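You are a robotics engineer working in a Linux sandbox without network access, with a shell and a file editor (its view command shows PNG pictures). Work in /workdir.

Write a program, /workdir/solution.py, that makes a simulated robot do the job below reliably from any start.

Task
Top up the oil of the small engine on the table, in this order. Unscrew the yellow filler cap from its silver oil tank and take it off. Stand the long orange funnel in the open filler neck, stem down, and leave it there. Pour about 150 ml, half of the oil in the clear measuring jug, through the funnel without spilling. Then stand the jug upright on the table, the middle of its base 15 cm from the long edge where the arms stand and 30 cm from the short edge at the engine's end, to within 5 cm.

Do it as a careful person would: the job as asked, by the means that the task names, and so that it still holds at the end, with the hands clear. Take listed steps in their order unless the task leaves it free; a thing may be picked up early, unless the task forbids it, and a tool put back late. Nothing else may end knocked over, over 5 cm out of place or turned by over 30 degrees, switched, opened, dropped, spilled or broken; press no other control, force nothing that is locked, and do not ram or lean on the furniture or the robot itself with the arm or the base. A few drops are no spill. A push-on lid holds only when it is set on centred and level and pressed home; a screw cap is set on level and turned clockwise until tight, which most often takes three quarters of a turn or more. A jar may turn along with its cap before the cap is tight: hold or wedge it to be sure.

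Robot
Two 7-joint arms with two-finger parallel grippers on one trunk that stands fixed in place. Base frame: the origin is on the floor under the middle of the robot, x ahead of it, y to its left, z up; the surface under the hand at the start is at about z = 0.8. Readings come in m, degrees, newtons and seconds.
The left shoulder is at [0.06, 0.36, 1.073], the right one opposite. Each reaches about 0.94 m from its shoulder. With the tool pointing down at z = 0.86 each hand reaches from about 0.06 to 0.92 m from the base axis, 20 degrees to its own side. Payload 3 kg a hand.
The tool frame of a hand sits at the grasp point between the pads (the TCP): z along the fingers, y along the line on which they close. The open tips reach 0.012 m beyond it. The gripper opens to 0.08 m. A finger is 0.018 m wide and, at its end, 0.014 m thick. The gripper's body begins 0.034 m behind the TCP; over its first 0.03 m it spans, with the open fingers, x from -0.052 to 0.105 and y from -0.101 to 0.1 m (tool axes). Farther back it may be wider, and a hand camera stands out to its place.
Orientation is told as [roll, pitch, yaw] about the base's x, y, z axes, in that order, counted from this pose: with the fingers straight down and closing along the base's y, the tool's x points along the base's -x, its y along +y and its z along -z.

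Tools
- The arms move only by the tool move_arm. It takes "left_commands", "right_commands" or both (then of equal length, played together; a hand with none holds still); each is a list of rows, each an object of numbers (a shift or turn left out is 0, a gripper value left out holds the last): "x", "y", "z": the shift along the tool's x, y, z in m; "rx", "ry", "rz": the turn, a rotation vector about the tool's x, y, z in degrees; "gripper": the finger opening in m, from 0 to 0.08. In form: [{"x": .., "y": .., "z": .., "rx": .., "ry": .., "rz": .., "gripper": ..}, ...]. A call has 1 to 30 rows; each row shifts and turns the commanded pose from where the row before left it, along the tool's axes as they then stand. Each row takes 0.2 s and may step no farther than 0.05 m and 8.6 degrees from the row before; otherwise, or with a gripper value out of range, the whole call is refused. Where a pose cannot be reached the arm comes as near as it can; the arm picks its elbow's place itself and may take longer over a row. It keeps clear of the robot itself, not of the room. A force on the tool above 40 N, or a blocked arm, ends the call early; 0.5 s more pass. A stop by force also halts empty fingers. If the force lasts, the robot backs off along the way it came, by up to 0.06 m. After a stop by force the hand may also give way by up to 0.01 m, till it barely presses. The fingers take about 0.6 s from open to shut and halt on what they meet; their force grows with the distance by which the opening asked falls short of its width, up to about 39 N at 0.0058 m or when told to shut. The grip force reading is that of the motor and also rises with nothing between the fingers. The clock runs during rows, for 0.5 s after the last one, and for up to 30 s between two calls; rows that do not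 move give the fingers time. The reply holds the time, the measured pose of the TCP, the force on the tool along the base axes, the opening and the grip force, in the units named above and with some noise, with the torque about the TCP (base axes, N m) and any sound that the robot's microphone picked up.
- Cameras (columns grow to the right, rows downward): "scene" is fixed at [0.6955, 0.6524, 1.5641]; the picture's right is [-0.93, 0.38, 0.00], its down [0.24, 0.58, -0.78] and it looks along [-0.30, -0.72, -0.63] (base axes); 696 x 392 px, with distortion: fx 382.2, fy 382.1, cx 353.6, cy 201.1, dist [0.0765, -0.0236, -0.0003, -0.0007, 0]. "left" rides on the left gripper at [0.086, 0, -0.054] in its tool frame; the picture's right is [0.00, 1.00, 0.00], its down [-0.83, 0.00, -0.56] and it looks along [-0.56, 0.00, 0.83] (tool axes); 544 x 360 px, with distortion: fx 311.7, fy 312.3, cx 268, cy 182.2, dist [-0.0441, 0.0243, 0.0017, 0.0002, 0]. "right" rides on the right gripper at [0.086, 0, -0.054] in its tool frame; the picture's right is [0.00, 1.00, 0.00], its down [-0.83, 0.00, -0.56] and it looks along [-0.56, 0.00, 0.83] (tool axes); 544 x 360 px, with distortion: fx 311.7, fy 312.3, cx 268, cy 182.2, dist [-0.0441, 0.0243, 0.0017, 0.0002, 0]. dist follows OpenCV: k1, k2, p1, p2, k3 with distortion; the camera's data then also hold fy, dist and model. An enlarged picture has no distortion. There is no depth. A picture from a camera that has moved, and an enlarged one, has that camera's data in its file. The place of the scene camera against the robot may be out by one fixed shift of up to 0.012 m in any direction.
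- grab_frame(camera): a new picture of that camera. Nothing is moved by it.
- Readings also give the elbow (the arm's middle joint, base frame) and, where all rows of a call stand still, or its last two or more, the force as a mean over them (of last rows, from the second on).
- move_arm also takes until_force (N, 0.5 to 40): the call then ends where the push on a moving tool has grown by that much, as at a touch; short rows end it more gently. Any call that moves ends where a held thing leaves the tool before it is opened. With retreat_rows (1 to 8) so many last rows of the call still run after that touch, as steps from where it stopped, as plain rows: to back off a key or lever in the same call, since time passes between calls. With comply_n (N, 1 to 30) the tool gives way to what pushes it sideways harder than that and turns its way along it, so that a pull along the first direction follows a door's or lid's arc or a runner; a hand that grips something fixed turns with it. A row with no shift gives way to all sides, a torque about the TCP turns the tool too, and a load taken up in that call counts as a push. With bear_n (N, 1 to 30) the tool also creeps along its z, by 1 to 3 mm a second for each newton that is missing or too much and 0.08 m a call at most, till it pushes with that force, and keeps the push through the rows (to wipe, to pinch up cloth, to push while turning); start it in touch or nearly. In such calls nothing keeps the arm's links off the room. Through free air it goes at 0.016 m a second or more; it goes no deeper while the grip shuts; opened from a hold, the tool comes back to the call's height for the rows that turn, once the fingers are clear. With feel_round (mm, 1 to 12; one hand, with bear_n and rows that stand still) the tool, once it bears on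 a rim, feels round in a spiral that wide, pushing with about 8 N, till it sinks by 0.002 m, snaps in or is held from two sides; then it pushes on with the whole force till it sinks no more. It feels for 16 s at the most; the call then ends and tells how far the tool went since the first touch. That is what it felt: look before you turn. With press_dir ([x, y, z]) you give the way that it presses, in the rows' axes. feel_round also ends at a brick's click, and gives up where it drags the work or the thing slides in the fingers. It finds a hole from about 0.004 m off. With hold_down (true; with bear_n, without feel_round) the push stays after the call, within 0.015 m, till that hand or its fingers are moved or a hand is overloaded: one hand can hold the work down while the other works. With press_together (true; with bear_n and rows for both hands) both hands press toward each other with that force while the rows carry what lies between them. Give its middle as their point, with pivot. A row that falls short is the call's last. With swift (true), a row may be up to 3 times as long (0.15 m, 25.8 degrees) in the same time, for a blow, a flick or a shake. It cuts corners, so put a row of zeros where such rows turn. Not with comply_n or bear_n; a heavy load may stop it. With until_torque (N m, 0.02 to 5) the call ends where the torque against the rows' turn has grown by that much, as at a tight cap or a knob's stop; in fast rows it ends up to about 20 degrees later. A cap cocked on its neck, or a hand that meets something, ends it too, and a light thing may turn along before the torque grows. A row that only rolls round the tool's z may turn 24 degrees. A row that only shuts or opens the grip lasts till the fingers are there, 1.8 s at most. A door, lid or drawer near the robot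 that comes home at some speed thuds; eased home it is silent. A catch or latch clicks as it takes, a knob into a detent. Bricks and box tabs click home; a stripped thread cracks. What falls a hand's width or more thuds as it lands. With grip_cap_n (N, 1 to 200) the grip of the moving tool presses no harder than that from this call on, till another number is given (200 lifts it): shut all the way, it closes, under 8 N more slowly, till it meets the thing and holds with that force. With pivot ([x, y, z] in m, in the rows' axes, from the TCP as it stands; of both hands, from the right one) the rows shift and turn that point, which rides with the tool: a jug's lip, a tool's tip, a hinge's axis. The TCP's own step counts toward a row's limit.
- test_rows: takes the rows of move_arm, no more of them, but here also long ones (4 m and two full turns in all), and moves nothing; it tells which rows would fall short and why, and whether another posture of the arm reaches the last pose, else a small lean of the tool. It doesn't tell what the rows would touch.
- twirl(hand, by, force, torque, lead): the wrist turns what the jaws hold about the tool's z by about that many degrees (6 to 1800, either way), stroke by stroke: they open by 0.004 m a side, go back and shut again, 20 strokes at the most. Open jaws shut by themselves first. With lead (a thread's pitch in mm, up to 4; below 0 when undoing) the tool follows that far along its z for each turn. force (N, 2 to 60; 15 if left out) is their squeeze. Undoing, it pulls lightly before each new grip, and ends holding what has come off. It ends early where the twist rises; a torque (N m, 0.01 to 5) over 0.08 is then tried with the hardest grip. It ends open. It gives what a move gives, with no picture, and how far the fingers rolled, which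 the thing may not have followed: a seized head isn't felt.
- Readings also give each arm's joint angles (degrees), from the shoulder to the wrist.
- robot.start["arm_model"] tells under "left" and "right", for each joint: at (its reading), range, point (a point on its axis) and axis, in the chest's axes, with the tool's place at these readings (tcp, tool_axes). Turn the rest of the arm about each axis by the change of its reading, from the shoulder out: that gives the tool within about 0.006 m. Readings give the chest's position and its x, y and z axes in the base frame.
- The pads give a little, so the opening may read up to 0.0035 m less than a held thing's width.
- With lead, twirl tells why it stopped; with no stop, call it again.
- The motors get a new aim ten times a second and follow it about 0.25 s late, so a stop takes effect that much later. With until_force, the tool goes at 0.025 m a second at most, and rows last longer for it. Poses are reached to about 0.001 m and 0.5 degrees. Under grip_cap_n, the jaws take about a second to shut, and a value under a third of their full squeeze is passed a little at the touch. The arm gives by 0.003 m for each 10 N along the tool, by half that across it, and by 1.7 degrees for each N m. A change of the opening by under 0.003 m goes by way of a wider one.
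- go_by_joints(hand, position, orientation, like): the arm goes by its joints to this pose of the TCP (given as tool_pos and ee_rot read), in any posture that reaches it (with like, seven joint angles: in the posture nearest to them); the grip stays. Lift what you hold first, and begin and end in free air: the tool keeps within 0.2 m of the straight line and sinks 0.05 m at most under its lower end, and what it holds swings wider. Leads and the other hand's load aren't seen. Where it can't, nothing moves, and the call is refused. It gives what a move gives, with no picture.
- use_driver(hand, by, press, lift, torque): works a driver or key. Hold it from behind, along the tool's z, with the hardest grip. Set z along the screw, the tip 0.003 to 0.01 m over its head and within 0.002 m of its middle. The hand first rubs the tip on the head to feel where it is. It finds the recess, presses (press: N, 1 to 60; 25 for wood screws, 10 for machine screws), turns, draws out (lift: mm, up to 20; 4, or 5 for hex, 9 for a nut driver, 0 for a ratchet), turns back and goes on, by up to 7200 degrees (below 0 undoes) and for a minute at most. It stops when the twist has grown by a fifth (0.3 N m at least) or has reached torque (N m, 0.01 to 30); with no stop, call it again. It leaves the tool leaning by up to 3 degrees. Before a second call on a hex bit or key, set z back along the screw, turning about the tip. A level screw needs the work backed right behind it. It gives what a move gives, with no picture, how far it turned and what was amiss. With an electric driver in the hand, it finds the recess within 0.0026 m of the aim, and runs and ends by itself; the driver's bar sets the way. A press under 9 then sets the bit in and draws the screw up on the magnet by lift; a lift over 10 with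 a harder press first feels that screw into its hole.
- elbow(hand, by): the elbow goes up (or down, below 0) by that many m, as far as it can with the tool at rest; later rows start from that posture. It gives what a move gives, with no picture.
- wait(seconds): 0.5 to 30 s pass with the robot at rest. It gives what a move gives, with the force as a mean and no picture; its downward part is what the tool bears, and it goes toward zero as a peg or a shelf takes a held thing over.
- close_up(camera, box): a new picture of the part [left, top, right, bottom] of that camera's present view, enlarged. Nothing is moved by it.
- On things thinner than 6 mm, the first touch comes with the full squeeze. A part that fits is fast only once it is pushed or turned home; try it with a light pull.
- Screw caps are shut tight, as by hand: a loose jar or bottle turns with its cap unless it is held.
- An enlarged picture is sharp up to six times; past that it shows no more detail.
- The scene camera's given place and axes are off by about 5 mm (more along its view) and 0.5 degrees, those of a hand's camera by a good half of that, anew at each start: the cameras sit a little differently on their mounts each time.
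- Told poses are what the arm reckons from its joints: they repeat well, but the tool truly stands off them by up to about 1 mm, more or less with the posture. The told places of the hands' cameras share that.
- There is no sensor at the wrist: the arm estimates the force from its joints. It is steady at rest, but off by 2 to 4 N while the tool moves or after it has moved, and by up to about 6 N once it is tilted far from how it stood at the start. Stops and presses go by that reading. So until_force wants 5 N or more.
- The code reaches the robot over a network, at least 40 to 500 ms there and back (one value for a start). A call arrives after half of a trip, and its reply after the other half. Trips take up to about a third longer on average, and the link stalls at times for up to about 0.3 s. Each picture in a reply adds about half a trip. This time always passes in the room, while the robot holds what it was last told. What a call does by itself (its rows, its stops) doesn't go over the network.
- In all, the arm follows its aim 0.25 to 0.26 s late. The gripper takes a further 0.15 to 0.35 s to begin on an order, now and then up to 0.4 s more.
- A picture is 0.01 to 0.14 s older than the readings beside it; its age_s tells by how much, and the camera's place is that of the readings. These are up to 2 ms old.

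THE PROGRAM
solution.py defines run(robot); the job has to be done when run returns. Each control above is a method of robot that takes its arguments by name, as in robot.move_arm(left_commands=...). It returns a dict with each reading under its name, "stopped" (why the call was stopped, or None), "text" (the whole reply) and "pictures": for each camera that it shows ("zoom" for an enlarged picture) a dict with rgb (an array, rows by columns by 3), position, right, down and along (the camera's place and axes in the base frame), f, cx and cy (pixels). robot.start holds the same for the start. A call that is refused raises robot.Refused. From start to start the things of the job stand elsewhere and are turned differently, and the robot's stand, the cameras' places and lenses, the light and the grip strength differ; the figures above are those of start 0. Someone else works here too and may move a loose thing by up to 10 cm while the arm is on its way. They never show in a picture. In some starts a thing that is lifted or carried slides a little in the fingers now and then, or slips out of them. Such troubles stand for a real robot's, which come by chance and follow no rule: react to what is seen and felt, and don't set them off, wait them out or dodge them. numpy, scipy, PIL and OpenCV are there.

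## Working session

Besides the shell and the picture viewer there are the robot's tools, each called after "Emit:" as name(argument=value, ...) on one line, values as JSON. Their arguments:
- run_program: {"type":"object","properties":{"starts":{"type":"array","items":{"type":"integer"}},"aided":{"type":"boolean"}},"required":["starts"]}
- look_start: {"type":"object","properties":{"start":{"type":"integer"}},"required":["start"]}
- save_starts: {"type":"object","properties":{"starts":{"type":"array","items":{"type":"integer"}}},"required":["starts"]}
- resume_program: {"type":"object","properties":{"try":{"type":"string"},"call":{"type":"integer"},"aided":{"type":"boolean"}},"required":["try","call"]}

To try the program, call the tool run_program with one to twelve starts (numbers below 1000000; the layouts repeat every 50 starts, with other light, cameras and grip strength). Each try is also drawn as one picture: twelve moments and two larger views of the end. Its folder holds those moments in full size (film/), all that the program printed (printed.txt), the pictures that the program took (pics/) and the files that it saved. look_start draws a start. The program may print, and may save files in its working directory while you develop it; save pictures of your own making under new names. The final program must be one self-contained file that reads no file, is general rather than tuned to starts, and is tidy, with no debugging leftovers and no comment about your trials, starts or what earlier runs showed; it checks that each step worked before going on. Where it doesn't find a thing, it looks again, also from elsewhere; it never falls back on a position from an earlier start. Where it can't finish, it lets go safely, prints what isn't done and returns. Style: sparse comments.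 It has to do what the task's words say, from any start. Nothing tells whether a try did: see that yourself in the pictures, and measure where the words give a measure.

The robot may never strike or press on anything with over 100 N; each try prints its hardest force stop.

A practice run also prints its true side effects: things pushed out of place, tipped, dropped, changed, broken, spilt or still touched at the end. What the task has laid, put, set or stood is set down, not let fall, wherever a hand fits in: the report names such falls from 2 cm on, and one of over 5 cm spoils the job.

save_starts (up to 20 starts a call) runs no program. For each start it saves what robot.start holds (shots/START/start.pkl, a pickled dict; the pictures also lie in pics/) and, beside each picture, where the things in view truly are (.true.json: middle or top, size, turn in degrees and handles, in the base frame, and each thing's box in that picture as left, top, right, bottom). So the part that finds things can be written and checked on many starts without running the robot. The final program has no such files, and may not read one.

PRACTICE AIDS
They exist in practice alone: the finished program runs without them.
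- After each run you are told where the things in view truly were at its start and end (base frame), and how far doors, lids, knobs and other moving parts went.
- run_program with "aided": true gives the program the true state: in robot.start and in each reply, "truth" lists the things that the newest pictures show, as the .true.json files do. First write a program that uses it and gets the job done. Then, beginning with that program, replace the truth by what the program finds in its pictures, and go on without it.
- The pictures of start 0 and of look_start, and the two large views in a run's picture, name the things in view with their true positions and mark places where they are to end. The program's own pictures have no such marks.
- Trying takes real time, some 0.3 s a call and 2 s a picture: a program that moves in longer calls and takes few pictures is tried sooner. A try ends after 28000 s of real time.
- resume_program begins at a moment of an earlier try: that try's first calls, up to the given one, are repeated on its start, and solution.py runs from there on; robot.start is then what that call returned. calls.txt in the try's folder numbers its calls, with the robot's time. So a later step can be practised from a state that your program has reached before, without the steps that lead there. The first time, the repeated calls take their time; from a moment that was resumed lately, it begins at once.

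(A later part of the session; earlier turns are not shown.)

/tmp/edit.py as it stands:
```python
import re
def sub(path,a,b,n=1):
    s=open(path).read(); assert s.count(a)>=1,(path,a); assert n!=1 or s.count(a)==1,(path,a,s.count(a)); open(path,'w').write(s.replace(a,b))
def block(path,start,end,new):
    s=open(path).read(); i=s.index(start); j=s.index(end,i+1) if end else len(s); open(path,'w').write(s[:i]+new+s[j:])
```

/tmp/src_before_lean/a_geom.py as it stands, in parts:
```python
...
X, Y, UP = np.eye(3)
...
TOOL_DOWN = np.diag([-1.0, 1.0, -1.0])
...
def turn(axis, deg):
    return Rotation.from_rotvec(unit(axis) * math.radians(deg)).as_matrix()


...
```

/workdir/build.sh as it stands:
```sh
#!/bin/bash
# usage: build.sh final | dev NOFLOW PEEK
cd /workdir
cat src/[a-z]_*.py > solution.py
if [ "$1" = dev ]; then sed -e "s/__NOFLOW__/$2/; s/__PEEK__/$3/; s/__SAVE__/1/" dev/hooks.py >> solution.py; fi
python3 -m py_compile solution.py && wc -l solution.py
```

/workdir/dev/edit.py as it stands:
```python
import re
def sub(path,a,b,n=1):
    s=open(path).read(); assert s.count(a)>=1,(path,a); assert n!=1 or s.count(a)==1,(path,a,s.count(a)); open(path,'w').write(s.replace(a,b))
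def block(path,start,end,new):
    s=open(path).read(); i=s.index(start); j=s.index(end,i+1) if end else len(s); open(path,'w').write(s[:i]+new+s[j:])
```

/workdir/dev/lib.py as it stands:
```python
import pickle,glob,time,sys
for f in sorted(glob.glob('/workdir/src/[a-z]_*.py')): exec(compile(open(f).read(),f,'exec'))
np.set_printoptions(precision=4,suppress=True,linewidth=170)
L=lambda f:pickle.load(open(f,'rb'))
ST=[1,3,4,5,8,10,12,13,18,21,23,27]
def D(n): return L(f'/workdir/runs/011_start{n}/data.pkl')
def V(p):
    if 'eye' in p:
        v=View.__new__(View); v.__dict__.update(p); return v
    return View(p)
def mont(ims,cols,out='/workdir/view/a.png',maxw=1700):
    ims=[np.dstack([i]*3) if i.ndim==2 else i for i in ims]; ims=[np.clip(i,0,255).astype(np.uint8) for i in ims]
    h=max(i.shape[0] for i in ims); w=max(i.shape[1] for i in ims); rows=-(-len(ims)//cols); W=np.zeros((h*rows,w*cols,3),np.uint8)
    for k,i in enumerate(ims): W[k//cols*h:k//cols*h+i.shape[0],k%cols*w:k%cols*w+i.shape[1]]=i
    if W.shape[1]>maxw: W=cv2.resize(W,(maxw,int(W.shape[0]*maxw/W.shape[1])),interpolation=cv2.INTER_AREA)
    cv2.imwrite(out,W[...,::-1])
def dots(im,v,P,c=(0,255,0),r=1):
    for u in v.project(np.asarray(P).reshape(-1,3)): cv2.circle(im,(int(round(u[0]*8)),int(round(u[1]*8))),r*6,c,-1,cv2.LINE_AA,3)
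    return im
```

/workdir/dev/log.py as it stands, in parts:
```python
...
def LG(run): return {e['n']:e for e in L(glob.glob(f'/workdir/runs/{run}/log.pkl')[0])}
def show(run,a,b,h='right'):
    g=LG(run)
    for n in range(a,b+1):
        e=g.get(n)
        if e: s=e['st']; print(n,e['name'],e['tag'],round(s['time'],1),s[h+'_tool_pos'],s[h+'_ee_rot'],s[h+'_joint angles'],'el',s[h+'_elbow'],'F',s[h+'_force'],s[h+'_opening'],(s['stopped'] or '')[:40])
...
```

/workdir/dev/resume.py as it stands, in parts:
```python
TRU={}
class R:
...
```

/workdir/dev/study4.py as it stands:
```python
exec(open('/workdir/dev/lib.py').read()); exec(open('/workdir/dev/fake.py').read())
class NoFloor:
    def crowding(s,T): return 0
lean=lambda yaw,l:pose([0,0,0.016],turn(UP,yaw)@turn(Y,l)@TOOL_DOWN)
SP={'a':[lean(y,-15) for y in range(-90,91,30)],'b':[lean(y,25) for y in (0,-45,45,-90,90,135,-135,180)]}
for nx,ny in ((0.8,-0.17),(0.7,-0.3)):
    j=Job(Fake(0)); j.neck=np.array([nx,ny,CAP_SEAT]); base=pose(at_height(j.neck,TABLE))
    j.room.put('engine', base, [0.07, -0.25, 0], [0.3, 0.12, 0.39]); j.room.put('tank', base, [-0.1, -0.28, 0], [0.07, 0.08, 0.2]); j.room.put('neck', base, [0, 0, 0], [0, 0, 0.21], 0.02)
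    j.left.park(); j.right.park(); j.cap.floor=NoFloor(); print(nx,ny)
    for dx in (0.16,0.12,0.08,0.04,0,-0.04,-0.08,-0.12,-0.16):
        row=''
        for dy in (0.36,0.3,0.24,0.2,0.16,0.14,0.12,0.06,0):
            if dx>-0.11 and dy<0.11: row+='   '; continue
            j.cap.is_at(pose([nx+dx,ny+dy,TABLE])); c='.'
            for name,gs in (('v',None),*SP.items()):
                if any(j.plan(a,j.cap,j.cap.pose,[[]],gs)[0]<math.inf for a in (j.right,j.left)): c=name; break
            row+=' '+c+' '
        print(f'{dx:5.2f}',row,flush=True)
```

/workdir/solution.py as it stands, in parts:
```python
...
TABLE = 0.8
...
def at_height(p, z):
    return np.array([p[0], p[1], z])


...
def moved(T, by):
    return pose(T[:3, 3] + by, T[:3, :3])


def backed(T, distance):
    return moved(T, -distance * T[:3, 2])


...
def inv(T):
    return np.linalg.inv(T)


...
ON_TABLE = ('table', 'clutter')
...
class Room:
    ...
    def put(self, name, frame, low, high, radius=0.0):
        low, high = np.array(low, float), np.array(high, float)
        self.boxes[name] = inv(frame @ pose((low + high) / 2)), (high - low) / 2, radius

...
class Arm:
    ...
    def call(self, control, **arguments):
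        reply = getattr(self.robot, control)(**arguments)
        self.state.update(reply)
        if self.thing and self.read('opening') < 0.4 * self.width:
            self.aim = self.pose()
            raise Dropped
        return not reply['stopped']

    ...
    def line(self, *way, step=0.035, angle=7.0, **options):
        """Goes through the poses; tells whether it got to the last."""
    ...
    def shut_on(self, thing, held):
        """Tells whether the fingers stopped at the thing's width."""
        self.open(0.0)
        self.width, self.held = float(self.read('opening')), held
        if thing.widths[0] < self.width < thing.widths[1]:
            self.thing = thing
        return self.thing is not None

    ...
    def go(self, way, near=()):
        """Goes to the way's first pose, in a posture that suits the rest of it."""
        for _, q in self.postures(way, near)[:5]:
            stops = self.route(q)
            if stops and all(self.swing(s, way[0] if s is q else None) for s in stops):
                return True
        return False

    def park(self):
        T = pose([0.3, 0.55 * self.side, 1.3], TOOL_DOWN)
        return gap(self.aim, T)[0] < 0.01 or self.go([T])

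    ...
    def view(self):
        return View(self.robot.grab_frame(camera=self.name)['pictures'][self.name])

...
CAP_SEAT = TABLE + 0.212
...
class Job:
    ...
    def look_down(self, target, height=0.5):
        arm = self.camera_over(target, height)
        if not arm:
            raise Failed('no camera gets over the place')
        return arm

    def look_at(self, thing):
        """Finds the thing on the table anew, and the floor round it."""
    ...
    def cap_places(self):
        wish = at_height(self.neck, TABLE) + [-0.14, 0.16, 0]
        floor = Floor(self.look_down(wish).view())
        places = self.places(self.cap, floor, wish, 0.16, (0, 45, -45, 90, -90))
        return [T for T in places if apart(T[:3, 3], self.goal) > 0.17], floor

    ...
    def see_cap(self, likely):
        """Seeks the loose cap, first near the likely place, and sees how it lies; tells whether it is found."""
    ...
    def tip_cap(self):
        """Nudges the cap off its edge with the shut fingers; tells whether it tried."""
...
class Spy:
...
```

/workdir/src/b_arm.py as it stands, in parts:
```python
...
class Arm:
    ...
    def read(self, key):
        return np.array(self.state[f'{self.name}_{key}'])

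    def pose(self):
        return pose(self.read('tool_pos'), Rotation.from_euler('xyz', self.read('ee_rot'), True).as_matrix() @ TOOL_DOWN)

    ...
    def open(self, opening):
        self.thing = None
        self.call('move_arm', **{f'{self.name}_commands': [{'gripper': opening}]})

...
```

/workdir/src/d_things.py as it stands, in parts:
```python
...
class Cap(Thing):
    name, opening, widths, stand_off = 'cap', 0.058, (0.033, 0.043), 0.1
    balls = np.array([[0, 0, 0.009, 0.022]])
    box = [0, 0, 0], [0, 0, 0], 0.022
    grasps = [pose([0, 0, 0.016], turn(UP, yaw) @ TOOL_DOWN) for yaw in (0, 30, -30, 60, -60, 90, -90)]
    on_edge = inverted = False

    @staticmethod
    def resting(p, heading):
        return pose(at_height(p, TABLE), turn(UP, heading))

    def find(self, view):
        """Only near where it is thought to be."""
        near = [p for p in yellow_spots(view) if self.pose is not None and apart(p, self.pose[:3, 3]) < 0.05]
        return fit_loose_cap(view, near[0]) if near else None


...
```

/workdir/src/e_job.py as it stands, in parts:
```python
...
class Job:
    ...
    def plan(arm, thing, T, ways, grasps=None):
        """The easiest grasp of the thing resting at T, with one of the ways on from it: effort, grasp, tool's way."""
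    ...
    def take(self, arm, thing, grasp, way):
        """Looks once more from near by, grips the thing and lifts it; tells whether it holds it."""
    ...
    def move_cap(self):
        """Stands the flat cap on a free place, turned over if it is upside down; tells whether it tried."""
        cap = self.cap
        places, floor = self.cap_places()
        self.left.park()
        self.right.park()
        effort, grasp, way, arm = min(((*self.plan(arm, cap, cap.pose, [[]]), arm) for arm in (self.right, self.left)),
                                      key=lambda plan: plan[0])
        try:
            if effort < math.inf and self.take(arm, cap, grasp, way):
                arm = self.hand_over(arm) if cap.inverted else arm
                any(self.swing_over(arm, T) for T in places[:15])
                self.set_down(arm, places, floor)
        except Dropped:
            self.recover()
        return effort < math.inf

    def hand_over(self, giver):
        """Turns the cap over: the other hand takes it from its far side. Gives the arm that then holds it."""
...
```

View /workdir/view/a.png

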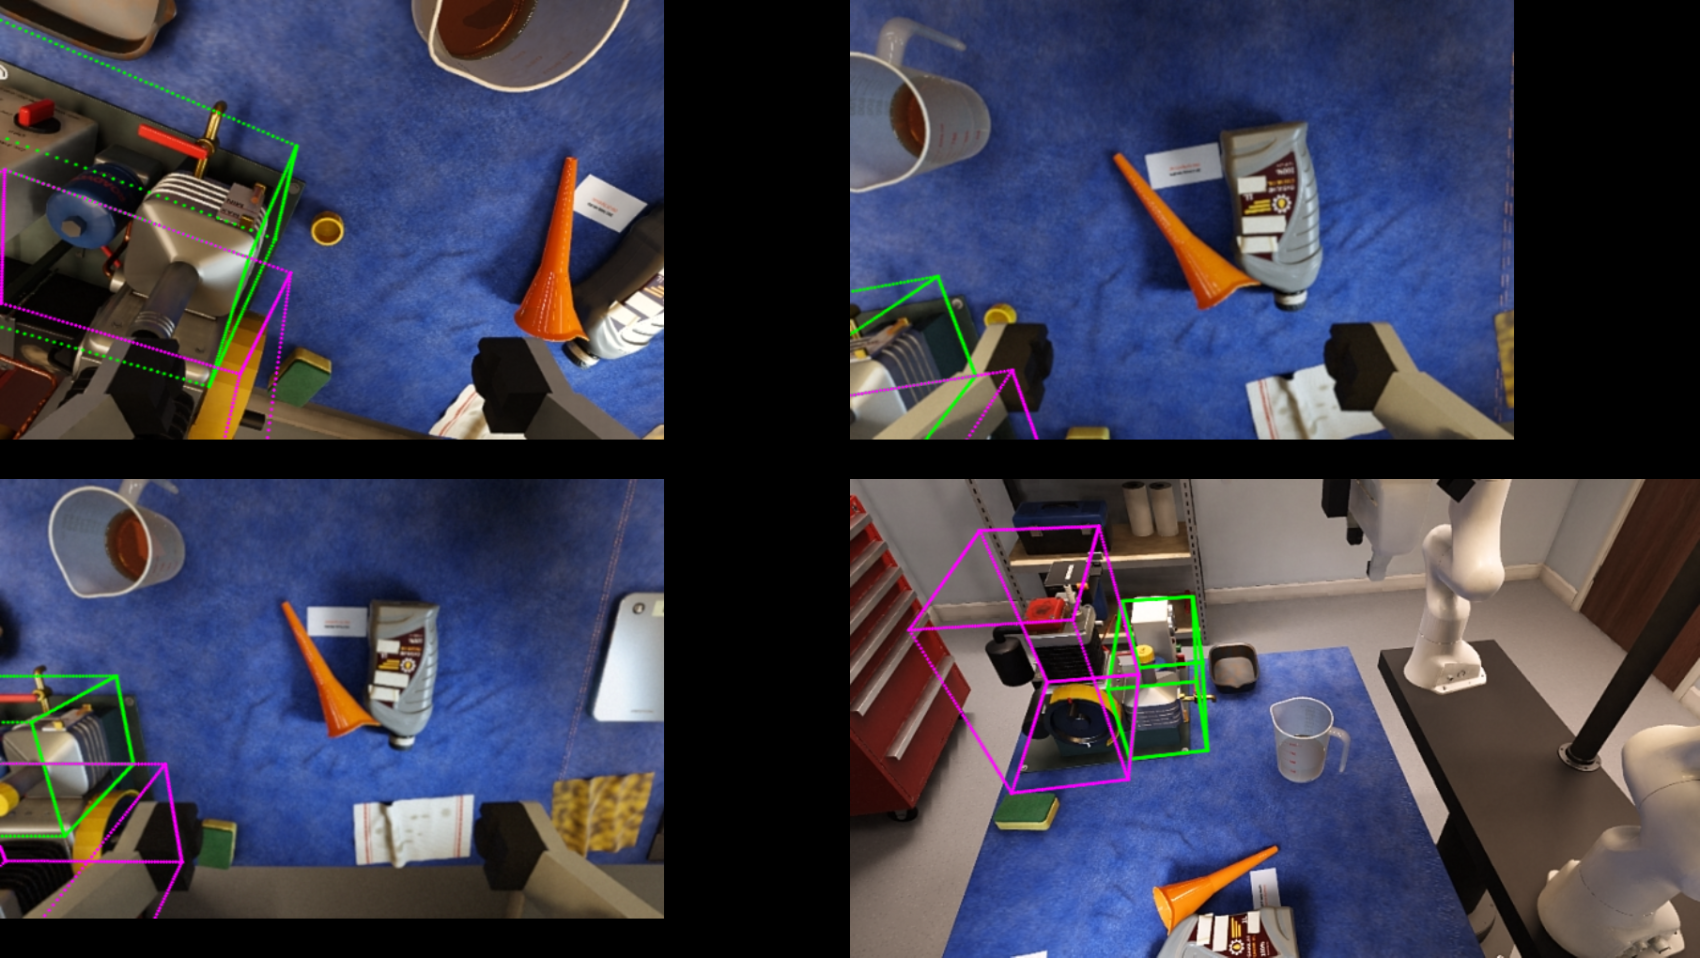

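```bash
cd /workdir; python3 - <<'E'
exec(open('/workdir/dev/edit.py').read())
sub('src/e_job.py',"[-0.1, -0.28, 0], [0.07, 0.08, 0.2]","[-0.1, -0.28, 0], [0.07, 0.06, 0.2]")
sub('src/d_things.py',"""    on_edge = inverted = False
""","""    spare_grasps = [pose([0, 0, 0.016], turn(UP, yaw) @ turn(Y, -15) @ TOOL_DOWN) for yaw in range(-90, 91, 30)]
    on_edge = inverted = False
""")
sub('src/e_job.py',"""        effort, grasp, way, arm = min(((*self.plan(arm, cap, cap.pose, [[]]), arm) for arm in (self.right, self.left)),
                                      key=lambda plan: plan[0])
        try:
            if effort < math.inf and self.take(arm, cap, grasp, way):
                arm = self.hand_over(arm) if cap.inverted else arm
""","""        for grasps in (cap.grasps, cap.spare_grasps):
            effort, grasp, way, arm = min(((*self.plan(arm, cap, cap.pose, [[]], grasps), arm)
                                           for arm in (self.right, self.left)), key=lambda plan: plan[0])
            if effort < math.inf:
                break
        try:
            if effort < math.inf and self.take(arm, cap, grasp, way):
                arm = self.hand_over(arm) if cap.inverted and grasps is cap.grasps else arm
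""")
E
sed -i 's/\[0.07, 0.08, 0.2\]/[0.07, 0.06, 0.2]/' dev/study4.py; python3 dev/study4.py; cat dev/mk8.sh; cat dev/x8.py; cat dev/resume.py
```

```text
0.8 -0.17
 0.16  .  .  .  .  .  .  .       
 0.12  b  .  .  .  .  .  .       
 0.08  a  b  b  .  .  .  .       
 0.04  v  a  a  a  .  .  .       
 0.00  v  v  v  a  a  a  .       
-0.04  v  v  v  v  v  a  .       
-0.08  v  v  v  v  v  v  a       
-0.12  v  v  v  v  v  v  a  .  . 
-0.16  v  v  v  v  v  v  v  a  a 
0.7 -0.3
 0.16  b  .  b  .  .  .  .       
 0.12  a  a  a  v  .  .  .       
 0.08  v  v  v  v  .  .  .       
 0.04  v  v  v  v  a  .  .       
 0.00  v  v  v  v  v  a  .       
-0.04  v  v  v  v  v  a  .       
-0.08  v  v  v  v  v  v  a       
-0.12  v  v  v  v  v  v  a  .  . 
-0.16  v  v  v  v  v  v  v  a  a 
./build.sh dev 1 0; cat dev/resume.py >> solution.py; sed -e "s/__MODE__/$1/" dev/x8.py >> solution.py

MODE=__MODE__
_run=None
def run(robot):
    global SPY
    SPY=Spy(R(robot)); job=Job(SPY); SPY.job=job; arm=job.right
    job.left.park()
    job.room.put('engine', pose(), [0.55, -2, 0], [2, 2, TABLE + 0.4])
    job.look_down(np.array([0.6,-0.1,0.8]),0.62).view(); job.look_down(np.array([0.45,0.1,0.8]),0.62).view()
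    job.neck=at_height(np.array(TRU['engine oil sump']['centre'])+[0.04,0,0],CAP_SEAT); job.goal=at_height(job.neck,TABLE)+[-0.375,0.02,0]
    base = pose(at_height(job.neck, TABLE))
    job.room.put('engine', base, [0.07, -0.25, 0], [0.3, 0.12, 0.39]); job.room.put('tank', base, [-0.1, -0.28, 0], [0.07, 0.08, 0.2]); job.room.put('neck', base, [0, 0, 0], [0, 0, 0.21], 0.02)
    job.look_at(job.jug); job.look_at(job.funnel)
    wish = at_height(job.neck, TABLE) + [-0.14, 0.16, 0]
    floor = Floor(job.look_down(wish).view())
    places = [T for T in job.places(job.cap, floor, wish, 0.12, (0, 45, -45)) if apart(T[:3, 3], job.goal) > 0.17][:60]
    def state(): t=TRU['oil filler cap']; return t['centre'],t['tilt']
    _le=lettering
    def le(v,m): r=_le(v,m); print('  lettering',SPY.n,round(r,3),state()); return r
    globals()['lettering']=le
    try:
        for mode in MODE:
            if mode!='asis':
                C=np.array(state()[0]); job.left.park(); job.right.park(); opts=[]
                for arm in (job.right,):
                    for y0 in range(0,360,30):
                        T=pose(at_height(C,0.8165),turn(UP,y0)@turn(Y,-20)@TOOL_DOWN)
                        way=[backed(T,0.1),T,moved(T,0.2*UP)]
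                        opts.append((arm.effort(way,(*ON_TABLE,'cap')),arm,way))
                e,arm,way=min(opts,key=lambda o:o[0]); T=way[1]
                arm.open(0.06)
                if e==math.inf or not arm.go(way,(*ON_TABLE,'cap')): print('no go'); continue
                arm.line(T,step=0.01); arm.open(0.0); arm.line(way[2])
                opts=[]
                for y1 in range(0,360,20):
                    P=pose(at_height(wish+[-0.03,0.04,0],0.8+mode[2]),turn(UP,y1)@turn(Y,mode[1])@TOOL_DOWN)
                    way=[moved(P,0.2*UP),P]
                    opts.append((arm.effort(way,(*ON_TABLE,'cap'))+abs(wrap(y1-mode[0]))/30,y1,way))
                e,y1,way=min(opts,key=lambda o:o[0]); print('release',e,y1,[(o[1],round(o[0],1)) for o in opts if o[0]<math.inf]); P=way[1]
                if e==math.inf or not arm.go(way,(*ON_TABLE,'cap')): print('no go 2'); return
                arm.line(moved(P,0.04*UP)); arm.line(P,until_force=8); print(arm.pose()[:3,3]); arm.open(0.06); arm.line(backed(arm.aim,0.05),moved(P,0.2*UP)); arm.view()
            job.cap.is_at(None); print('before',state())
            print('righted',job.right_cap(),state())
        job.withdraw()
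    finally: pickle.dump(LOG,open('log.pkl','wb'))
_wrap(Job,'hand_over',lambda j,r,a:(a.name,r.name)); _wrap(Job,'tip_cap',lambda j,r:r); _wrap(Job,'see_cap',lambda j,r,a:(r,r and (j.cap.pose[:3,3],j.cap.pose[:3,2],j.cap.inverted)))

TRU={}
class R:
    def __init__(s,robot):
        s._r=robot; s.Refused=robot.Refused; s.start=dict(robot.start)
        s.start['pictures']={n:robot.grab_frame(camera=n)['pictures'][n] for n in('left','right')}
    def __getattr__(s,n):
        def g(**k):
            o=getattr(s._r,n)(**k); t=o.get('truth')
            if t is not None: TRU.update({x['name']:x for x in (t['things'] if isinstance(t,dict) else t)})
            return o
        return g
```

```bash
cd /workdir; sed -i 's/\[0.07, 0.08, 0.2\]/[0.07, 0.06, 0.2]/' dev/x8.py; bash dev/mk8.sh "['asis']"
```

```text
1618 solution.py
```

Emit:
resume_program(try="runs/040_start203", call=62, aided=true)

```text
start 203: the program crashed; ended at 136 s after 21 calls; force stops 0; side effects: sump/cap tipped; picture: runs/041_start203/film.png
truly, at the start (base frame, m): engine oil sump middle [0.76, -0.17, 0.94], turned -90.0 degrees; long funnel middle [0.684, 0.243, 0.824], turned 118.0 degrees; oil filler neck top [0.8, -0.17, 0.947], turned -90.0 degrees; measuring jug middle [0.485, -0.012, 0.872], turned 145.0 degrees; table front strip top [0.405, 0.35, 0.8], turned -90.0 degrees
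truly, at the end (base frame, m): engine oil sump middle [0.76, -0.17, 0.94], turned -90.0 degrees; long funnel middle [0.684, 0.243, 0.824], turned 118.0 degrees; oil filler neck top [0.8, -0.17, 0.947], turned -90.0 degrees; measuring jug middle [0.485, -0.012, 0.872], turned 145.0 degrees; table front strip top [0.405, 0.35, 0.8], turned -90.0 degrees; sooty spark plug middle [0.899, -0.17, 1.15], turned -90.0 degrees; oil drain valve middle [0.708, -0.216, 0.894], turned to 0.0 degrees (shut 0.0, open 90.0); throttle lever middle [0.898, -0.247, 1.127], turned to -0.0 degrees (shut 0.0, open 40.0)
truly, parts that move: throttle lever turns from 0 (shut) to 40 (open) degrees: -0 at the start, -0 to -0 on the way, -0 at the end; air filter latch turns from 0 (shut) to 90 (open) degrees: 0 at the start, 0 to 0 on the way, 0 at the end; air filter lid turns from 0 (shut) to 105 (open) degrees: -0 at the start, -0 to -0 on the way, -0 at the end; choke lever turns from 0 (shut) to 40 (open) degrees: -0 at the start, -0 to -0 on the way, -0 at the end; oil drain valve turns from 0 (shut) to 90 (open) degrees: 0 at the start, 0 to 0 on the way, 0 at the end; release button slides from 0 (shut) to 4 (open) mm: -0 at the start, -0 to -0 on the way, -0 at the end; flywheel turns from 0 (shut) to 360 (open) degrees: 0 at the start, 0 to 0 on the way, 0 at the end; battery master switch turns from 0 (shut) to 90 (open) degrees: 0 at the start, 0 to 0 on the way, 0 at the end
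Traceback (most recent call last):
  File "solution.py", line 1672, in run
    job.cap.is_at(None); print('before',state())
                                        ~~~~~^^
  File "solution.py", line 1647, in state
    def state(): t=TRU['oil filler cap']; return t['centre'],t['tilt']
                   ~~~^^^^^^^^^^^^^^^^^^
KeyError: 'oil filler cap'
```

```bash
cd /workdir; sed -i "s/def state(): t=TRU\['oil filler cap'\]; return t\['centre'\],t\['tilt'\]/def state(): t=TRU.get('oil filler cap'); return t and (t['centre'],t['tilt'])/" dev/x8.py; bash dev/mk8.sh "['asis']"
```

```text
1618 solution.py
```

Emit:
resume_program(try="runs/040_start203", call=62, aided=true)

```text
start 203: the program ran to its end; ended at 175 s after 47 calls; force stops 0; side effects: sump/cap tipped; picture: runs/042_start203/film.png
truly, at the start (base frame, m): engine oil sump middle [0.76, -0.17, 0.94], turned -90.0 degrees; long funnel middle [0.684, 0.243, 0.824], turned 118.0 degrees; oil filler neck top [0.8, -0.17, 0.947], turned -90.0 degrees; measuring jug middle [0.485, -0.012, 0.872], turned 145.0 degrees; table front strip top [0.405, 0.35, 0.8], turned -90.0 degrees
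truly, at the end (base frame, m): engine oil sump middle [0.76, -0.17, 0.94], turned -90.0 degrees; long funnel middle [0.684, 0.243, 0.824], turned 118.0 degrees; oil filler neck top [0.8, -0.17, 0.947], turned -90.0 degrees; measuring jug middle [0.485, -0.012, 0.872], turned 145.0 degrees; table front strip top [0.405, 0.35, 0.8], turned -90.0 degrees
truly, parts that move: flywheel turns from 0 (shut) to 360 (open) degrees: 0 at the start, 0 to 0 on the way, 0 at the end; oil drain valve turns from 0 (shut) to 90 (open) degrees: 0 at the start, 0 to 0 on the way, 0 at the end; throttle lever turns from 0 (shut) to 40 (open) degrees: -0 at the start, -0 to -0 on the way, -0 at the end; choke lever turns from 0 (shut) to 40 (open) degrees: -0 at the start, -0 to -0 on the way, -0 at the end; oil pressure needle turns from 0 (shut) to 270 (open) degrees: -0 at the start, -0 to -0 on the way, -0 at the end; air filter latch turns from 0 (shut) to 90 (open) degrees: 0 at the start, 0 to 0 on the way, 0 at the end; air filter lid turns from 0 (shut) to 105 (open) degrees: -0 at the start, -0 to -0 on the way, -0 at the end; battery master switch turns from 0 (shut) to 90 (open) degrees: 0 at the start, 0 to 0 on the way, 0 at the end
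before None
  lettering 23 0.0 ([0.779, -0.039, 0.809], 180)
19-24 t=137 see_cap (True, (array([ 0.7797, -0.0348,  0.8   ]), array([ 0., -0.,  1.]), np.True_))
  stop 35 158.0 take move_arm stopped in row 7 (left hand): the held thing left the tool; the commanded pose is now the measured one
The cap slipped out of the hand.
37-44 t=172 see_cap (True, (array([ 0.7911, -0.0486,  0.8192]), array([ 0.5818, -0.8133, -0.    ]), False))
44-45 t=175 tip_cap False
righted False ([0.795, -0.059, 0.82], 90)
```

```bash
cd /workdir; python3 - <<'E'
exec(open('/workdir/dev/log.py').read())
show('042_start203',28,37,'left')
g=LG('042_start203')
for n in range(28,45):
    t=g[n]['truth'].get('oil filler cap')
    if t: print(n,t['centre'],t['tilt'],g[n]['st']['left_grip_force'])
ims=[cv2.resize(np.array(e['pic']['rgb']),(544,360)) for n,e in g.items() if 'pic' in e and n>=28]
mont(ims,3)
E
```

```text
28 move_arm take 143.6 [0.3002, 0.5501, 1.2998] [0.1, 0.1, 0.0] [-104.3, -57.0, 31.3, 119.9, 27.7, 110.5, -75.5] el [0.157, 0.1511, 1.304] F [-0.5, 0.9, -0.4] 0.058 
29 go_by_joints take 146.2 [0.6091, 0.524, 1.2752] [0.5, -14.8, -32.3] [-41.8, -3.4, 20.5, 95.3, 13.0, 78.8, -54.8] el [0.1232, 0.377, 1.3929] F [0.0, 1.3, -0.2] 0.058 
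30 go_by_joints take 148.6 [0.7673, -0.0127, 0.9126] [0.3, -15.0, -59.9] [17.6, 50.4, 13.1, 70.4, -2.4, 47.3, -33.5] el [0.335, 0.2531, 1.2121] F [-0.4, 1.4, 0.0] 0.058 
31 grab_frame take 148.6 [0.7673, -0.0127, 0.9126] [0.3, -15.0, -59.9] [17.6, 50.4, 13.1, 70.4, -2.4, 47.3, -33.5] el [0.335, 0.2531, 1.2121] F [-0.4, 1.4, 0.0] 0.058 
32 move_arm take 150.0 [0.7702, -0.0221, 0.884] [0.3, -15.1, -59.9] [18.6, 54.6, 12.8, 67.3, -2.8, 46.2, -33.2] el [0.3419, 0.2459, 1.191] F [-0.3, 1.5, 0.2] 0.058 
33 move_arm take 153.4 [0.7797, -0.037, 0.8157] [0.3, -15.1, -59.9] [20.8, 65.6, 12.0, 57.2, -3.5, 45.0, -33.1] el [0.354, 0.2301, 1.13] F [-0.2, 1.2, 0.4] 0.058 
34 move_arm take 155.1 [0.7795, -0.0372, 0.8158] [-0.1, -15.2, -59.8] [20.6, 65.7, 12.2, 57.1, -3.3, 45.2, -33.2] el [0.354, 0.2301, 1.13] F [-0.5, 1.4, -0.1] 0.0376 
35 move_arm take 158.0 [0.78, -0.0369, 0.9161] [-0.1, -15.2, -59.8] [19.9, 56.2, 12.9, 59.4, -2.9, 52.4, -32.3] el [0.3429, 0.2379, 1.182] F [-1.5, 1.1, -1.2] 0.0 stopped in row 7 (left hand): the held t
36 move_arm  159.4 [0.78, -0.0369, 0.916] [-0.1, -15.2, -59.8] [19.9, 56.2, 12.9, 59.4, -2.9, 52.4, -32.3] el [0.3429, 0.2379, 1.182] F [-1.3, 1.1, -0.9] 0.08 
37 move_arm  161.9 [0.7697, -0.0185, 1.1003] [-0.1, -15.2, -59.7] [19.0, 45.9, 14.0, 50.3, -2.1, 71.6, -31.6] el [0.3209, 0.2492, 1.2349] F [-0.5, 0.8, -1.1] 0.08 
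30 [0.779, -0.039, 0.809] 180 0.0
31 [0.779, -0.039, 0.809] 180 0.0
32 [0.779, -0.039, 0.809] 180 0.0
33 [0.779, -0.039, 0.809] 180 0.0
34 [0.78, -0.038, 0.809] 179 40.0
35 [0.795, -0.059, 0.82] 90 31.0
36 [0.795, -0.059, 0.82] 90 0.1
37 [0.795, -0.059, 0.82] 90 0.0
42 [0.795, -0.059, 0.82] 90 0.0
43 [0.795, -0.059, 0.82] 90 0.0
44 [0.795, -0.059, 0.82] 90 0.0
```

View /workdir/view/a.png

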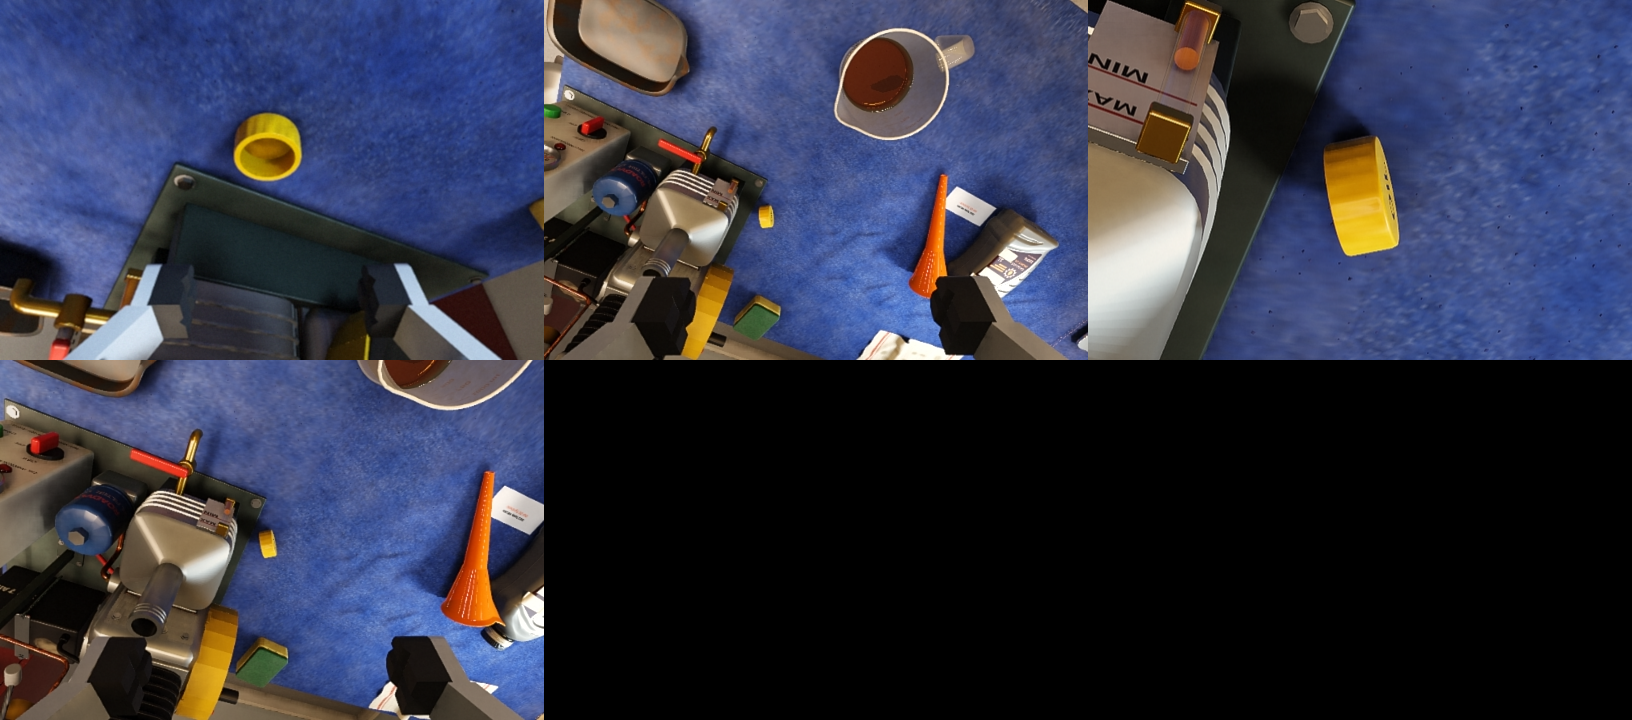

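```bash
cd /workdir; cat > dev/x9.py <<'E'

MODE=__MODE__
_run=None
def run(robot):
    global SPY
    SPY=Spy(R(robot)); job=Job(SPY); SPY.job=job; arm=job.right
    job.left.park()
    job.room.put('engine', pose(), [0.55, -2, 0], [2, 2, TABLE + 0.4])
    job.look_down(np.array([0.6,-0.1,0.8]),0.62).view(); job.look_down(np.array([0.45,0.1,0.8]),0.62).view()
    job.neck=at_height(np.array(TRU['engine oil sump']['centre'])+[0.04,0,0],CAP_SEAT); job.goal=at_height(job.neck,TABLE)+[-0.375,0.02,0]
    base = pose(at_height(job.neck, TABLE))
    job.room.put('engine', base, [0.07, -0.25, 0], [0.3, 0.12, 0.39]); job.room.put('tank', base, [-0.1, -0.28, 0], [0.07, 0.06, 0.2]); job.room.put('neck', base, [0, 0, 0], [0, 0, 0.21], 0.02)
    job.look_at(job.jug); job.look_at(job.funnel)
    places,floor=job.cap_places(); home=places[0][:3,3]+[-0.02,0.05,0]
    def state(): t=TRU.get('oil filler cap'); return t and (t['centre'],t['tilt'])
    for lean,grip in MODE:
        job.look_down(home).view(); C,tilt=state()
        if 20<tilt<160:
            job.see_cap(np.array(C)); job.tip_cap(); job.look_down(home).view(); C,tilt=state()
        T=pose(at_height(C,0.816),turn(UP,30)@turn(Y,-lean)@TOOL_DOWN); way=[backed(T,0.1),T,moved(T,0.2*UP)]
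        arm.open(0.058)
        if not arm.go(way,(*ON_TABLE,'cap')): print('no go',state()); return
        arm.line(T,step=0.02); arm.call('move_arm',right_commands=[{'gripper':0.0}],grip_cap_n=grip); arm.shut_on(job.cap,inv(T)@pose(at_height(C,0.8)))
        H=pose(at_height(home,0.816),T[:3,:3]); t0=SPY.t; gf=arm.read('grip_force')
        try:
            arm.line(moved(T,0.12*UP),step=0.02)
            arm.line(*[moved(H,[0,s,0.15]) for s in (0.04,-0.04)*3],step=0.025)
            rel=(np.array(state()[0])-arm.pose()[:3,3])*1000
            arm.line(moved(H,0.002*UP),step=0.02); arm.open(0.058); arm.line(backed(arm.aim,0.1)); print(lean,grip,'kept',gf,rel.round())
        except Dropped:
            p=arm.pose()[:3,3]; arm.open(0.058); arm.line(backed(arm.aim,0.05)); job.look_down(home).view()
            print(lean,grip,'DROP',gf,round(SPY.t-t0),'h',round(p[2]-0.816,2),'off',(np.array(state()[0])-p)[:2].round(3),'tilt',tilt,'->',state()[1])
E
cat > dev/mk9.sh <<'E'
./build.sh dev 1 0; cat dev/resume.py >> solution.py; sed -e "s/__MODE__/$1/" dev/x9.py >> solution.py
E
bash dev/mk9.sh "[(15,200),(15,10),(0,200),(0,10)]*4"; sed -n 58,68p runs/040_start224/calls.txt
```

```text
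1618 solution.py
58 91.5 s move_arm
59 93.5 s move_arm
60 94.9 s move_arm
61 101.4 s move_arm
62 102.4 s move_arm
63 106.9 s move_arm
64 108.0 s move_arm
65 109.6 s move_arm
66 111.8 s go_by_joints
67 113.4 s go_by_joints
68 113.4 s close_up
```

Emit:
resume_program(try="runs/040_start224", call=66, aided=true)

```text
start 224: the program ran to its end; ended at 129 s after 19 calls; force stops 0; side effects: none; picture: runs/043_start224/film.png
truly, at the start (base frame, m): engine oil sump middle [0.66, -0.32, 0.94], turned -90.0 degrees; long funnel middle [0.584, 0.093, 0.824], turned 118.0 degrees; oil filler neck top [0.7, -0.32, 0.947], turned -90.0 degrees; measuring jug middle [0.378, -0.156, 0.872], turned -142.0 degrees; table front strip top [0.305, 0.2, 0.8], turned -90.0 degrees; throttle lever middle [0.798, -0.397, 1.127], turned to -0.0 degrees (shut 0.0, open 40.0); sooty spark plug middle [0.799, -0.32, 1.15], turned -90.0 degrees; oil filler cap middle [0.7, -0.32, 1.021], turned -90.0 degrees; air filter latch middle [0.788, -0.528, 1.131], turned to 0.0 degrees (shut 0.0, open 90.0)
truly, at the end (base frame, m): engine oil sump middle [0.66, -0.32, 0.94], turned -90.0 degrees; long funnel middle [0.584, 0.093, 0.824], turned 118.0 degrees; oil filler neck top [0.7, -0.32, 0.947], turned -90.0 degrees; measuring jug middle [0.378, -0.156, 0.872], turned -142.0 degrees; table front strip top [0.305, 0.2, 0.8], turned -90.0 degrees; sooty spark plug middle [0.799, -0.32, 1.15], turned -90.0 degrees; throttle lever middle [0.798, -0.397, 1.127], turned to -0.0 degrees (shut 0.0, open 40.0); oil filler cap middle [0.597, -0.077, 0.809], turned -28.0 degrees; oil drain valve middle [0.608, -0.366, 0.894], turned to 0.0 degrees (shut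 0.0, open 90.0); flywheel middle [0.832, -0.237, 0.933], turned to 0.0 degrees (shut 0.0, open 360.0)
truly, parts that move: throttle lever turns from 0 (shut) to 40 (open) degrees: -0 at the start, -0 to -0 on the way, -0 at the end; air filter latch turns from 0 (shut) to 90 (open) degrees: 0 at the start, 0 to 0 on the way, 0 at the end; choke lever turns from 0 (shut) to 40 (open) degrees: -0 at the start, -0 to -0 on the way, -0 at the end; air filter lid turns from 0 (shut) to 105 (open) degrees: -0 at the start, -0 to -0 on the way, -0 at the end; oil drain valve turns from 0 (shut) to 90 (open) degrees: 0 at the start, 0 to 0 on the way, 0 at the end; flywheel turns from 0 (shut) to 360 (open) degrees: 0 at the start, 0 to 0 on the way, 0 at the end; release button slides from 0 (shut) to 4 (open) mm: -0 at the start, -0 to -0 on the way, -0 at the end; battery master switch turns from 0 (shut) to 90 (open) degrees: 0 at the start, 0 to 0 on the way, 0 at the end
no go ([0.597, -0.077, 0.809], 0)
```

```bash
cd /workdir; python3 - <<'E'
exec(open('/workdir/dev/edit.py').read())
sub('dev/x9.py',"""        T=pose(at_height(C,0.816),turn(UP,30)@turn(Y,-lean)@TOOL_DOWN); way=[backed(T,0.1),T,moved(T,0.2*UP)]
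""","""        ways=[[backed(T,0.1),T,moved(T,0.15*UP)] for T in (pose(at_height(C,0.816),turn(UP,y)@turn(Y,-lean)@TOOL_DOWN) for y in (-90,-60,-30,0,30,60))]
        way=min(ways,key=lambda w:arm.effort(w,(*ON_TABLE,'cap'))); T=way[1]
""")
sub('dev/x9.py',"home=places[0][:3,3]+[-0.02,0.05,0]","home=places[0][:3,3]")
E
bash dev/mk9.sh "[(15,200),(15,10),(0,200),(0,10)]*4"
```

```text
1618 solution.py
```

Emit:
resume_program(try="runs/040_start224", call=66, aided=true)

```text
start 224: the program ran to its end; ended at 151 s after 32 calls; force stops 0; side effects: none; picture: runs/044_start224/film.png
truly, at the start (base frame, m): engine oil sump middle [0.66, -0.32, 0.94], turned -90.0 degrees; long funnel middle [0.584, 0.093, 0.824], turned 118.0 degrees; oil filler neck top [0.7, -0.32, 0.947], turned -90.0 degrees; measuring jug middle [0.378, -0.156, 0.872], turned -142.0 degrees; table front strip top [0.305, 0.2, 0.8], turned -90.0 degrees; throttle lever middle [0.798, -0.397, 1.127], turned to -0.0 degrees (shut 0.0, open 40.0); sooty spark plug middle [0.799, -0.32, 1.15], turned -90.0 degrees; oil filler cap middle [0.7, -0.32, 1.021], turned -90.0 degrees; air filter latch middle [0.788, -0.528, 1.131], turned to 0.0 degrees (shut 0.0, open 90.0)
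truly, at the end (base frame, m): engine oil sump middle [0.66, -0.32, 0.94], turned -90.0 degrees; long funnel middle [0.584, 0.093, 0.824], turned 118.0 degrees; oil filler neck top [0.7, -0.32, 0.947], turned -90.0 degrees; measuring jug middle [0.378, -0.156, 0.872], turned -143.0 degrees; table front strip top [0.305, 0.2, 0.8], turned -90.0 degrees; sooty spark plug middle [0.799, -0.32, 1.15], turned -90.0 degrees; throttle lever middle [0.798, -0.397, 1.127], turned to -0.0 degrees (shut 0.0, open 40.0); oil drain valve middle [0.608, -0.366, 0.894], turned to 0.0 degrees (shut 0.0, open 90.0); flywheel middle [0.832, -0.237, 0.933], turned to 0.0 degrees (shut 0.0, open 360.0); oil filler cap middle [0.56, -0.161, 0.809], turned -28.0 degrees; air filter lid middle [0.831, -0.488, 1.118], turned to -0.0 degrees (shut 0.0, open 105.0); air filter latch middle [0.788, -0.528, 1.131], turned to 0.0 degrees (shut 0.0, open 90.0); used oil filter middle [0.705, -0.425, 0.896], turned -90.0 degrees
truly, parts that move: throttle lever turns from 0 (shut) to 40 (open) degrees: -0 at the start, -0 to -0 on the way, -0 at the end; air filter latch turns from 0 (shut) to 90 (open) degrees: 0 at the start, 0 to 0 on the way, 0 at the end; flywheel turns from 0 (shut) to 360 (open) degrees: 0 at the start, 0 to 0 on the way, 0 at the end; air filter lid turns from 0 (shut) to 105 (open) degrees: -0 at the start, -0 to -0 on the way, -0 at the end; oil drain valve turns from 0 (shut) to 90 (open) degrees: 0 at the start, 0 to 0 on the way, 0 at the end; battery master switch turns from 0 (shut) to 90 (open) degrees: 0 at the start, 0 to 0 on the way, 0 at the end; crank button slides from 0 (shut) to 4 (open) mm: -0 at the start, -0 to -0 on the way, -0 at the end
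15 200 kept 47.6 [ 0. -1. -7.]
no go ([0.56, -0.161, 0.809], 0)
```

```bash
cd /workdir; python3 - <<'E'
exec(open('/workdir/dev/edit.py').read())
sub('dev/x9.py',"    for lean,grip in MODE:\n","    job.look_down(home).view(); home=at_height(state()[0],TABLE)+[0.02,0.02,0]\n    for lean,grip in MODE:\n")
E
bash dev/mk9.sh "[(15,200),(15,10),(0,200),(0,10)]*4"
```

```text
1618 solution.py
```

Emit:
resume_program(try="runs/040_start224", call=66, aided=true)

```text
start 224: the program ran to its end; ended at 476 s after 213 calls; force stops 0; side effects: none; picture: runs/045_start224/film.png
truly, at the start (base frame, m): engine oil sump middle [0.66, -0.32, 0.94], turned -90.0 degrees; long funnel middle [0.584, 0.093, 0.824], turned 118.0 degrees; oil filler neck top [0.7, -0.32, 0.947], turned -90.0 degrees; measuring jug middle [0.378, -0.156, 0.872], turned -142.0 degrees; table front strip top [0.305, 0.2, 0.8], turned -90.0 degrees; throttle lever middle [0.798, -0.397, 1.127], turned to -0.0 degrees (shut 0.0, open 40.0); sooty spark plug middle [0.799, -0.32, 1.15], turned -90.0 degrees; oil filler cap middle [0.7, -0.32, 1.021], turned -90.0 degrees; air filter latch middle [0.788, -0.528, 1.131], turned to 0.0 degrees (shut 0.0, open 90.0)
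truly, at the end (base frame, m): engine oil sump middle [0.66, -0.32, 0.94], turned -90.0 degrees; long funnel middle [0.584, 0.093, 0.824], turned 118.0 degrees; oil filler neck top [0.7, -0.32, 0.947], turned -90.0 degrees; measuring jug middle [0.378, -0.156, 0.872], turned -142.0 degrees; table front strip top [0.305, 0.2, 0.8], turned -90.0 degrees; oil filler cap middle [0.617, -0.057, 0.809], turned -19.0 degrees; oil type note middle [0.511, 0.116, 0.8], its own corners [[0.489, 0.164, 0.8], [0.488, 0.068, 0.802], [0.533, 0.068, 0.8], [0.534, 0.163, 0.8]], 100% lying open; kinked tape strip middle [0.612, 0.188, 0.867], turned -93.0 degrees; long tape strip middle [0.588, 0.198, 0.868], turned -93.0 degrees; short tape strip middle [0.537, 0.19, 0.868], turned -93.0 degrees; flywheel middle [0.832, -0.237, 0.933], turned to 0.0 degrees (shut 0.0, open 360.0); taped engine oil bottle middle [0.595, 0.217, 0.835], turned -93.0 degrees; oil drain valve middle [0.608, -0.366, 0.894], turned to 0.0 degrees (shut 0.0, open 90.0); oil bottle cap middle [0.707, 0.226, 0.835], turned -93.0 degrees; sponge middle [0.945, -0.12, 0.816]; used oil filter middle [0.705, -0.425, 0.896], turned -90.0 degrees
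truly, parts that move: throttle lever turns from 0 (shut) to 40 (open) degrees: -0 at the start, -0 to -0 on the way, -0 at the end; air filter latch turns from 0 (shut) to 90 (open) degrees: 0 at the start, 0 to 0 on the way, 0 at the end; flywheel turns from 0 (shut) to 360 (open) degrees: 0 at the start, 0 to 0 on the way, 0 at the end; air filter lid turns from 0 (shut) to 105 (open) degrees: -0 at the start, -0 to -0 on the way, -0 at the end; oil drain valve turns from 0 (shut) to 90 (open) degrees: 0 at the start, 0 to 0 on the way, 0 at the end
15 200 kept 48.1 [ 0. -0. -7.]
15 10 kept 10.3 [ 0.  0. -7.]
0 200 kept 48.1 [ 0. -1. -7.]
  stop 61 208.6  move_arm stopped in row 13 (right hand): the held thing left the tool; the commanded pose is now the measured one
  snd 61 ['heard: thud']
  short 61  right [0.074 0.332] [ 58.3  27.1 -30.8 101.3  16.   56.3 -38.7]
0 10 DROP 12.0 12 h 0.0 off [-0.    -0.038] tilt 0 -> 0
15 200 kept 48.1 [-0. -0. -7.]
15 10 kept 11.3 [ 0.  0. -7.]
0 200 kept 48.1 [ 0.  1. -7.]
0 10 kept 12.3 [ 0.  0. -9.]
  stop 123 316.2  move_arm stopped in row 4 (right hand): the held thing left the tool; the commanded pose is now the measured one
  snd 123 ['heard: thud']
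15 200 DROP 47.7 8 h 0.14 off [ 0.002 -0.036] tilt 0 -> 0
15 10 kept 12.8 [ 0.  0. -7.]
0 200 kept 47.8 [ 0. -1. -7.]
0 10 kept 12.5 [ 0.  0. -7.]
15 200 kept 48.0 [ 0. -0. -7.]
15 10 kept 9.9 [-0.  0. -7.]
0 200 kept 47.9 [-0.  0. -8.]
0 10 kept 11.6 [  0.  -0. -12.]
```

```bash
cd /workdir; cat dev/level.py; tail -c 200 src/c_view.py | cat -A | tail -4; head -3 src/d_things.py | cat -A; cat runs/040_start218/pics/013_zoom.json | head -40; ls runs/040_start218; python3 -m pyflakes --version; python3 -m pycodestyle --version
```

```text
exec(open('/workdir/dev/log.py').read())
def height(ml):
    h=np.linspace(0,0.1,1001); r=0.0502+0.0594*h-0.0012
    v=np.cumsum(np.pi*r*r*1e-4*(h>0.002))*1e6
    return np.interp(ml,v,h)
def overlay(e,mls):
    v=View(e['pic']); s=e['st']; T=pose(s['right_tool_pos'],Rotation.from_euler('xyz',s['right_ee_rot'],True).as_matrix()@TOOL_DOWN)@e['held']
    im=cv2.resize(np.clip(v.rgb*1.6,0,255).astype(np.uint8),None,fx=4,fy=4,interpolation=cv2.INTER_CUBIC)
    for ml,c in zip(mls,((0,255,0),(255,255,0),(255,0,255))):
        h=height(ml); P=apply(T,az(np.arange(0,360,8.))*(0.049+0.0594*h)+h*UP)
        for u in v.project(P): cv2.circle(im,(int(u[0]*4+1.5),int(u[1]*4+1.5)),2,c,-1)
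    return im[100:1000,250:1200]
if __name__=='__main__':
    g=LG(sys.argv[1]); print([height(m) for m in (300,150,1000)])
    mont([overlay(g[int(n)],(300,150,0)) for n in sys.argv[2:]],2,maxw=1900)
    low = np.convolve(column < (full + empty) / 2, np.ones(15), 'valid') == 15$
    return zs[low.argmax()] if low.any() else None$
$
$
$
$
class Floor:$
{"position": [0.5049, -0.3324, 1.3721], "right": [-0.0585, 0.9983, 0.0014], "down": [0.8293, 0.0478, 0.5567], "along": [0.5556, 0.0337, -0.8308], "f": 1283.5, "cx": 274.0, "cy": 182.2, "age_s": 0.082}calls.txt
film
film.png
log.pkl
pics
printed.txt
solution.py
python3.13: No module named pyflakes
python3.13: No module named pycodestyle
```

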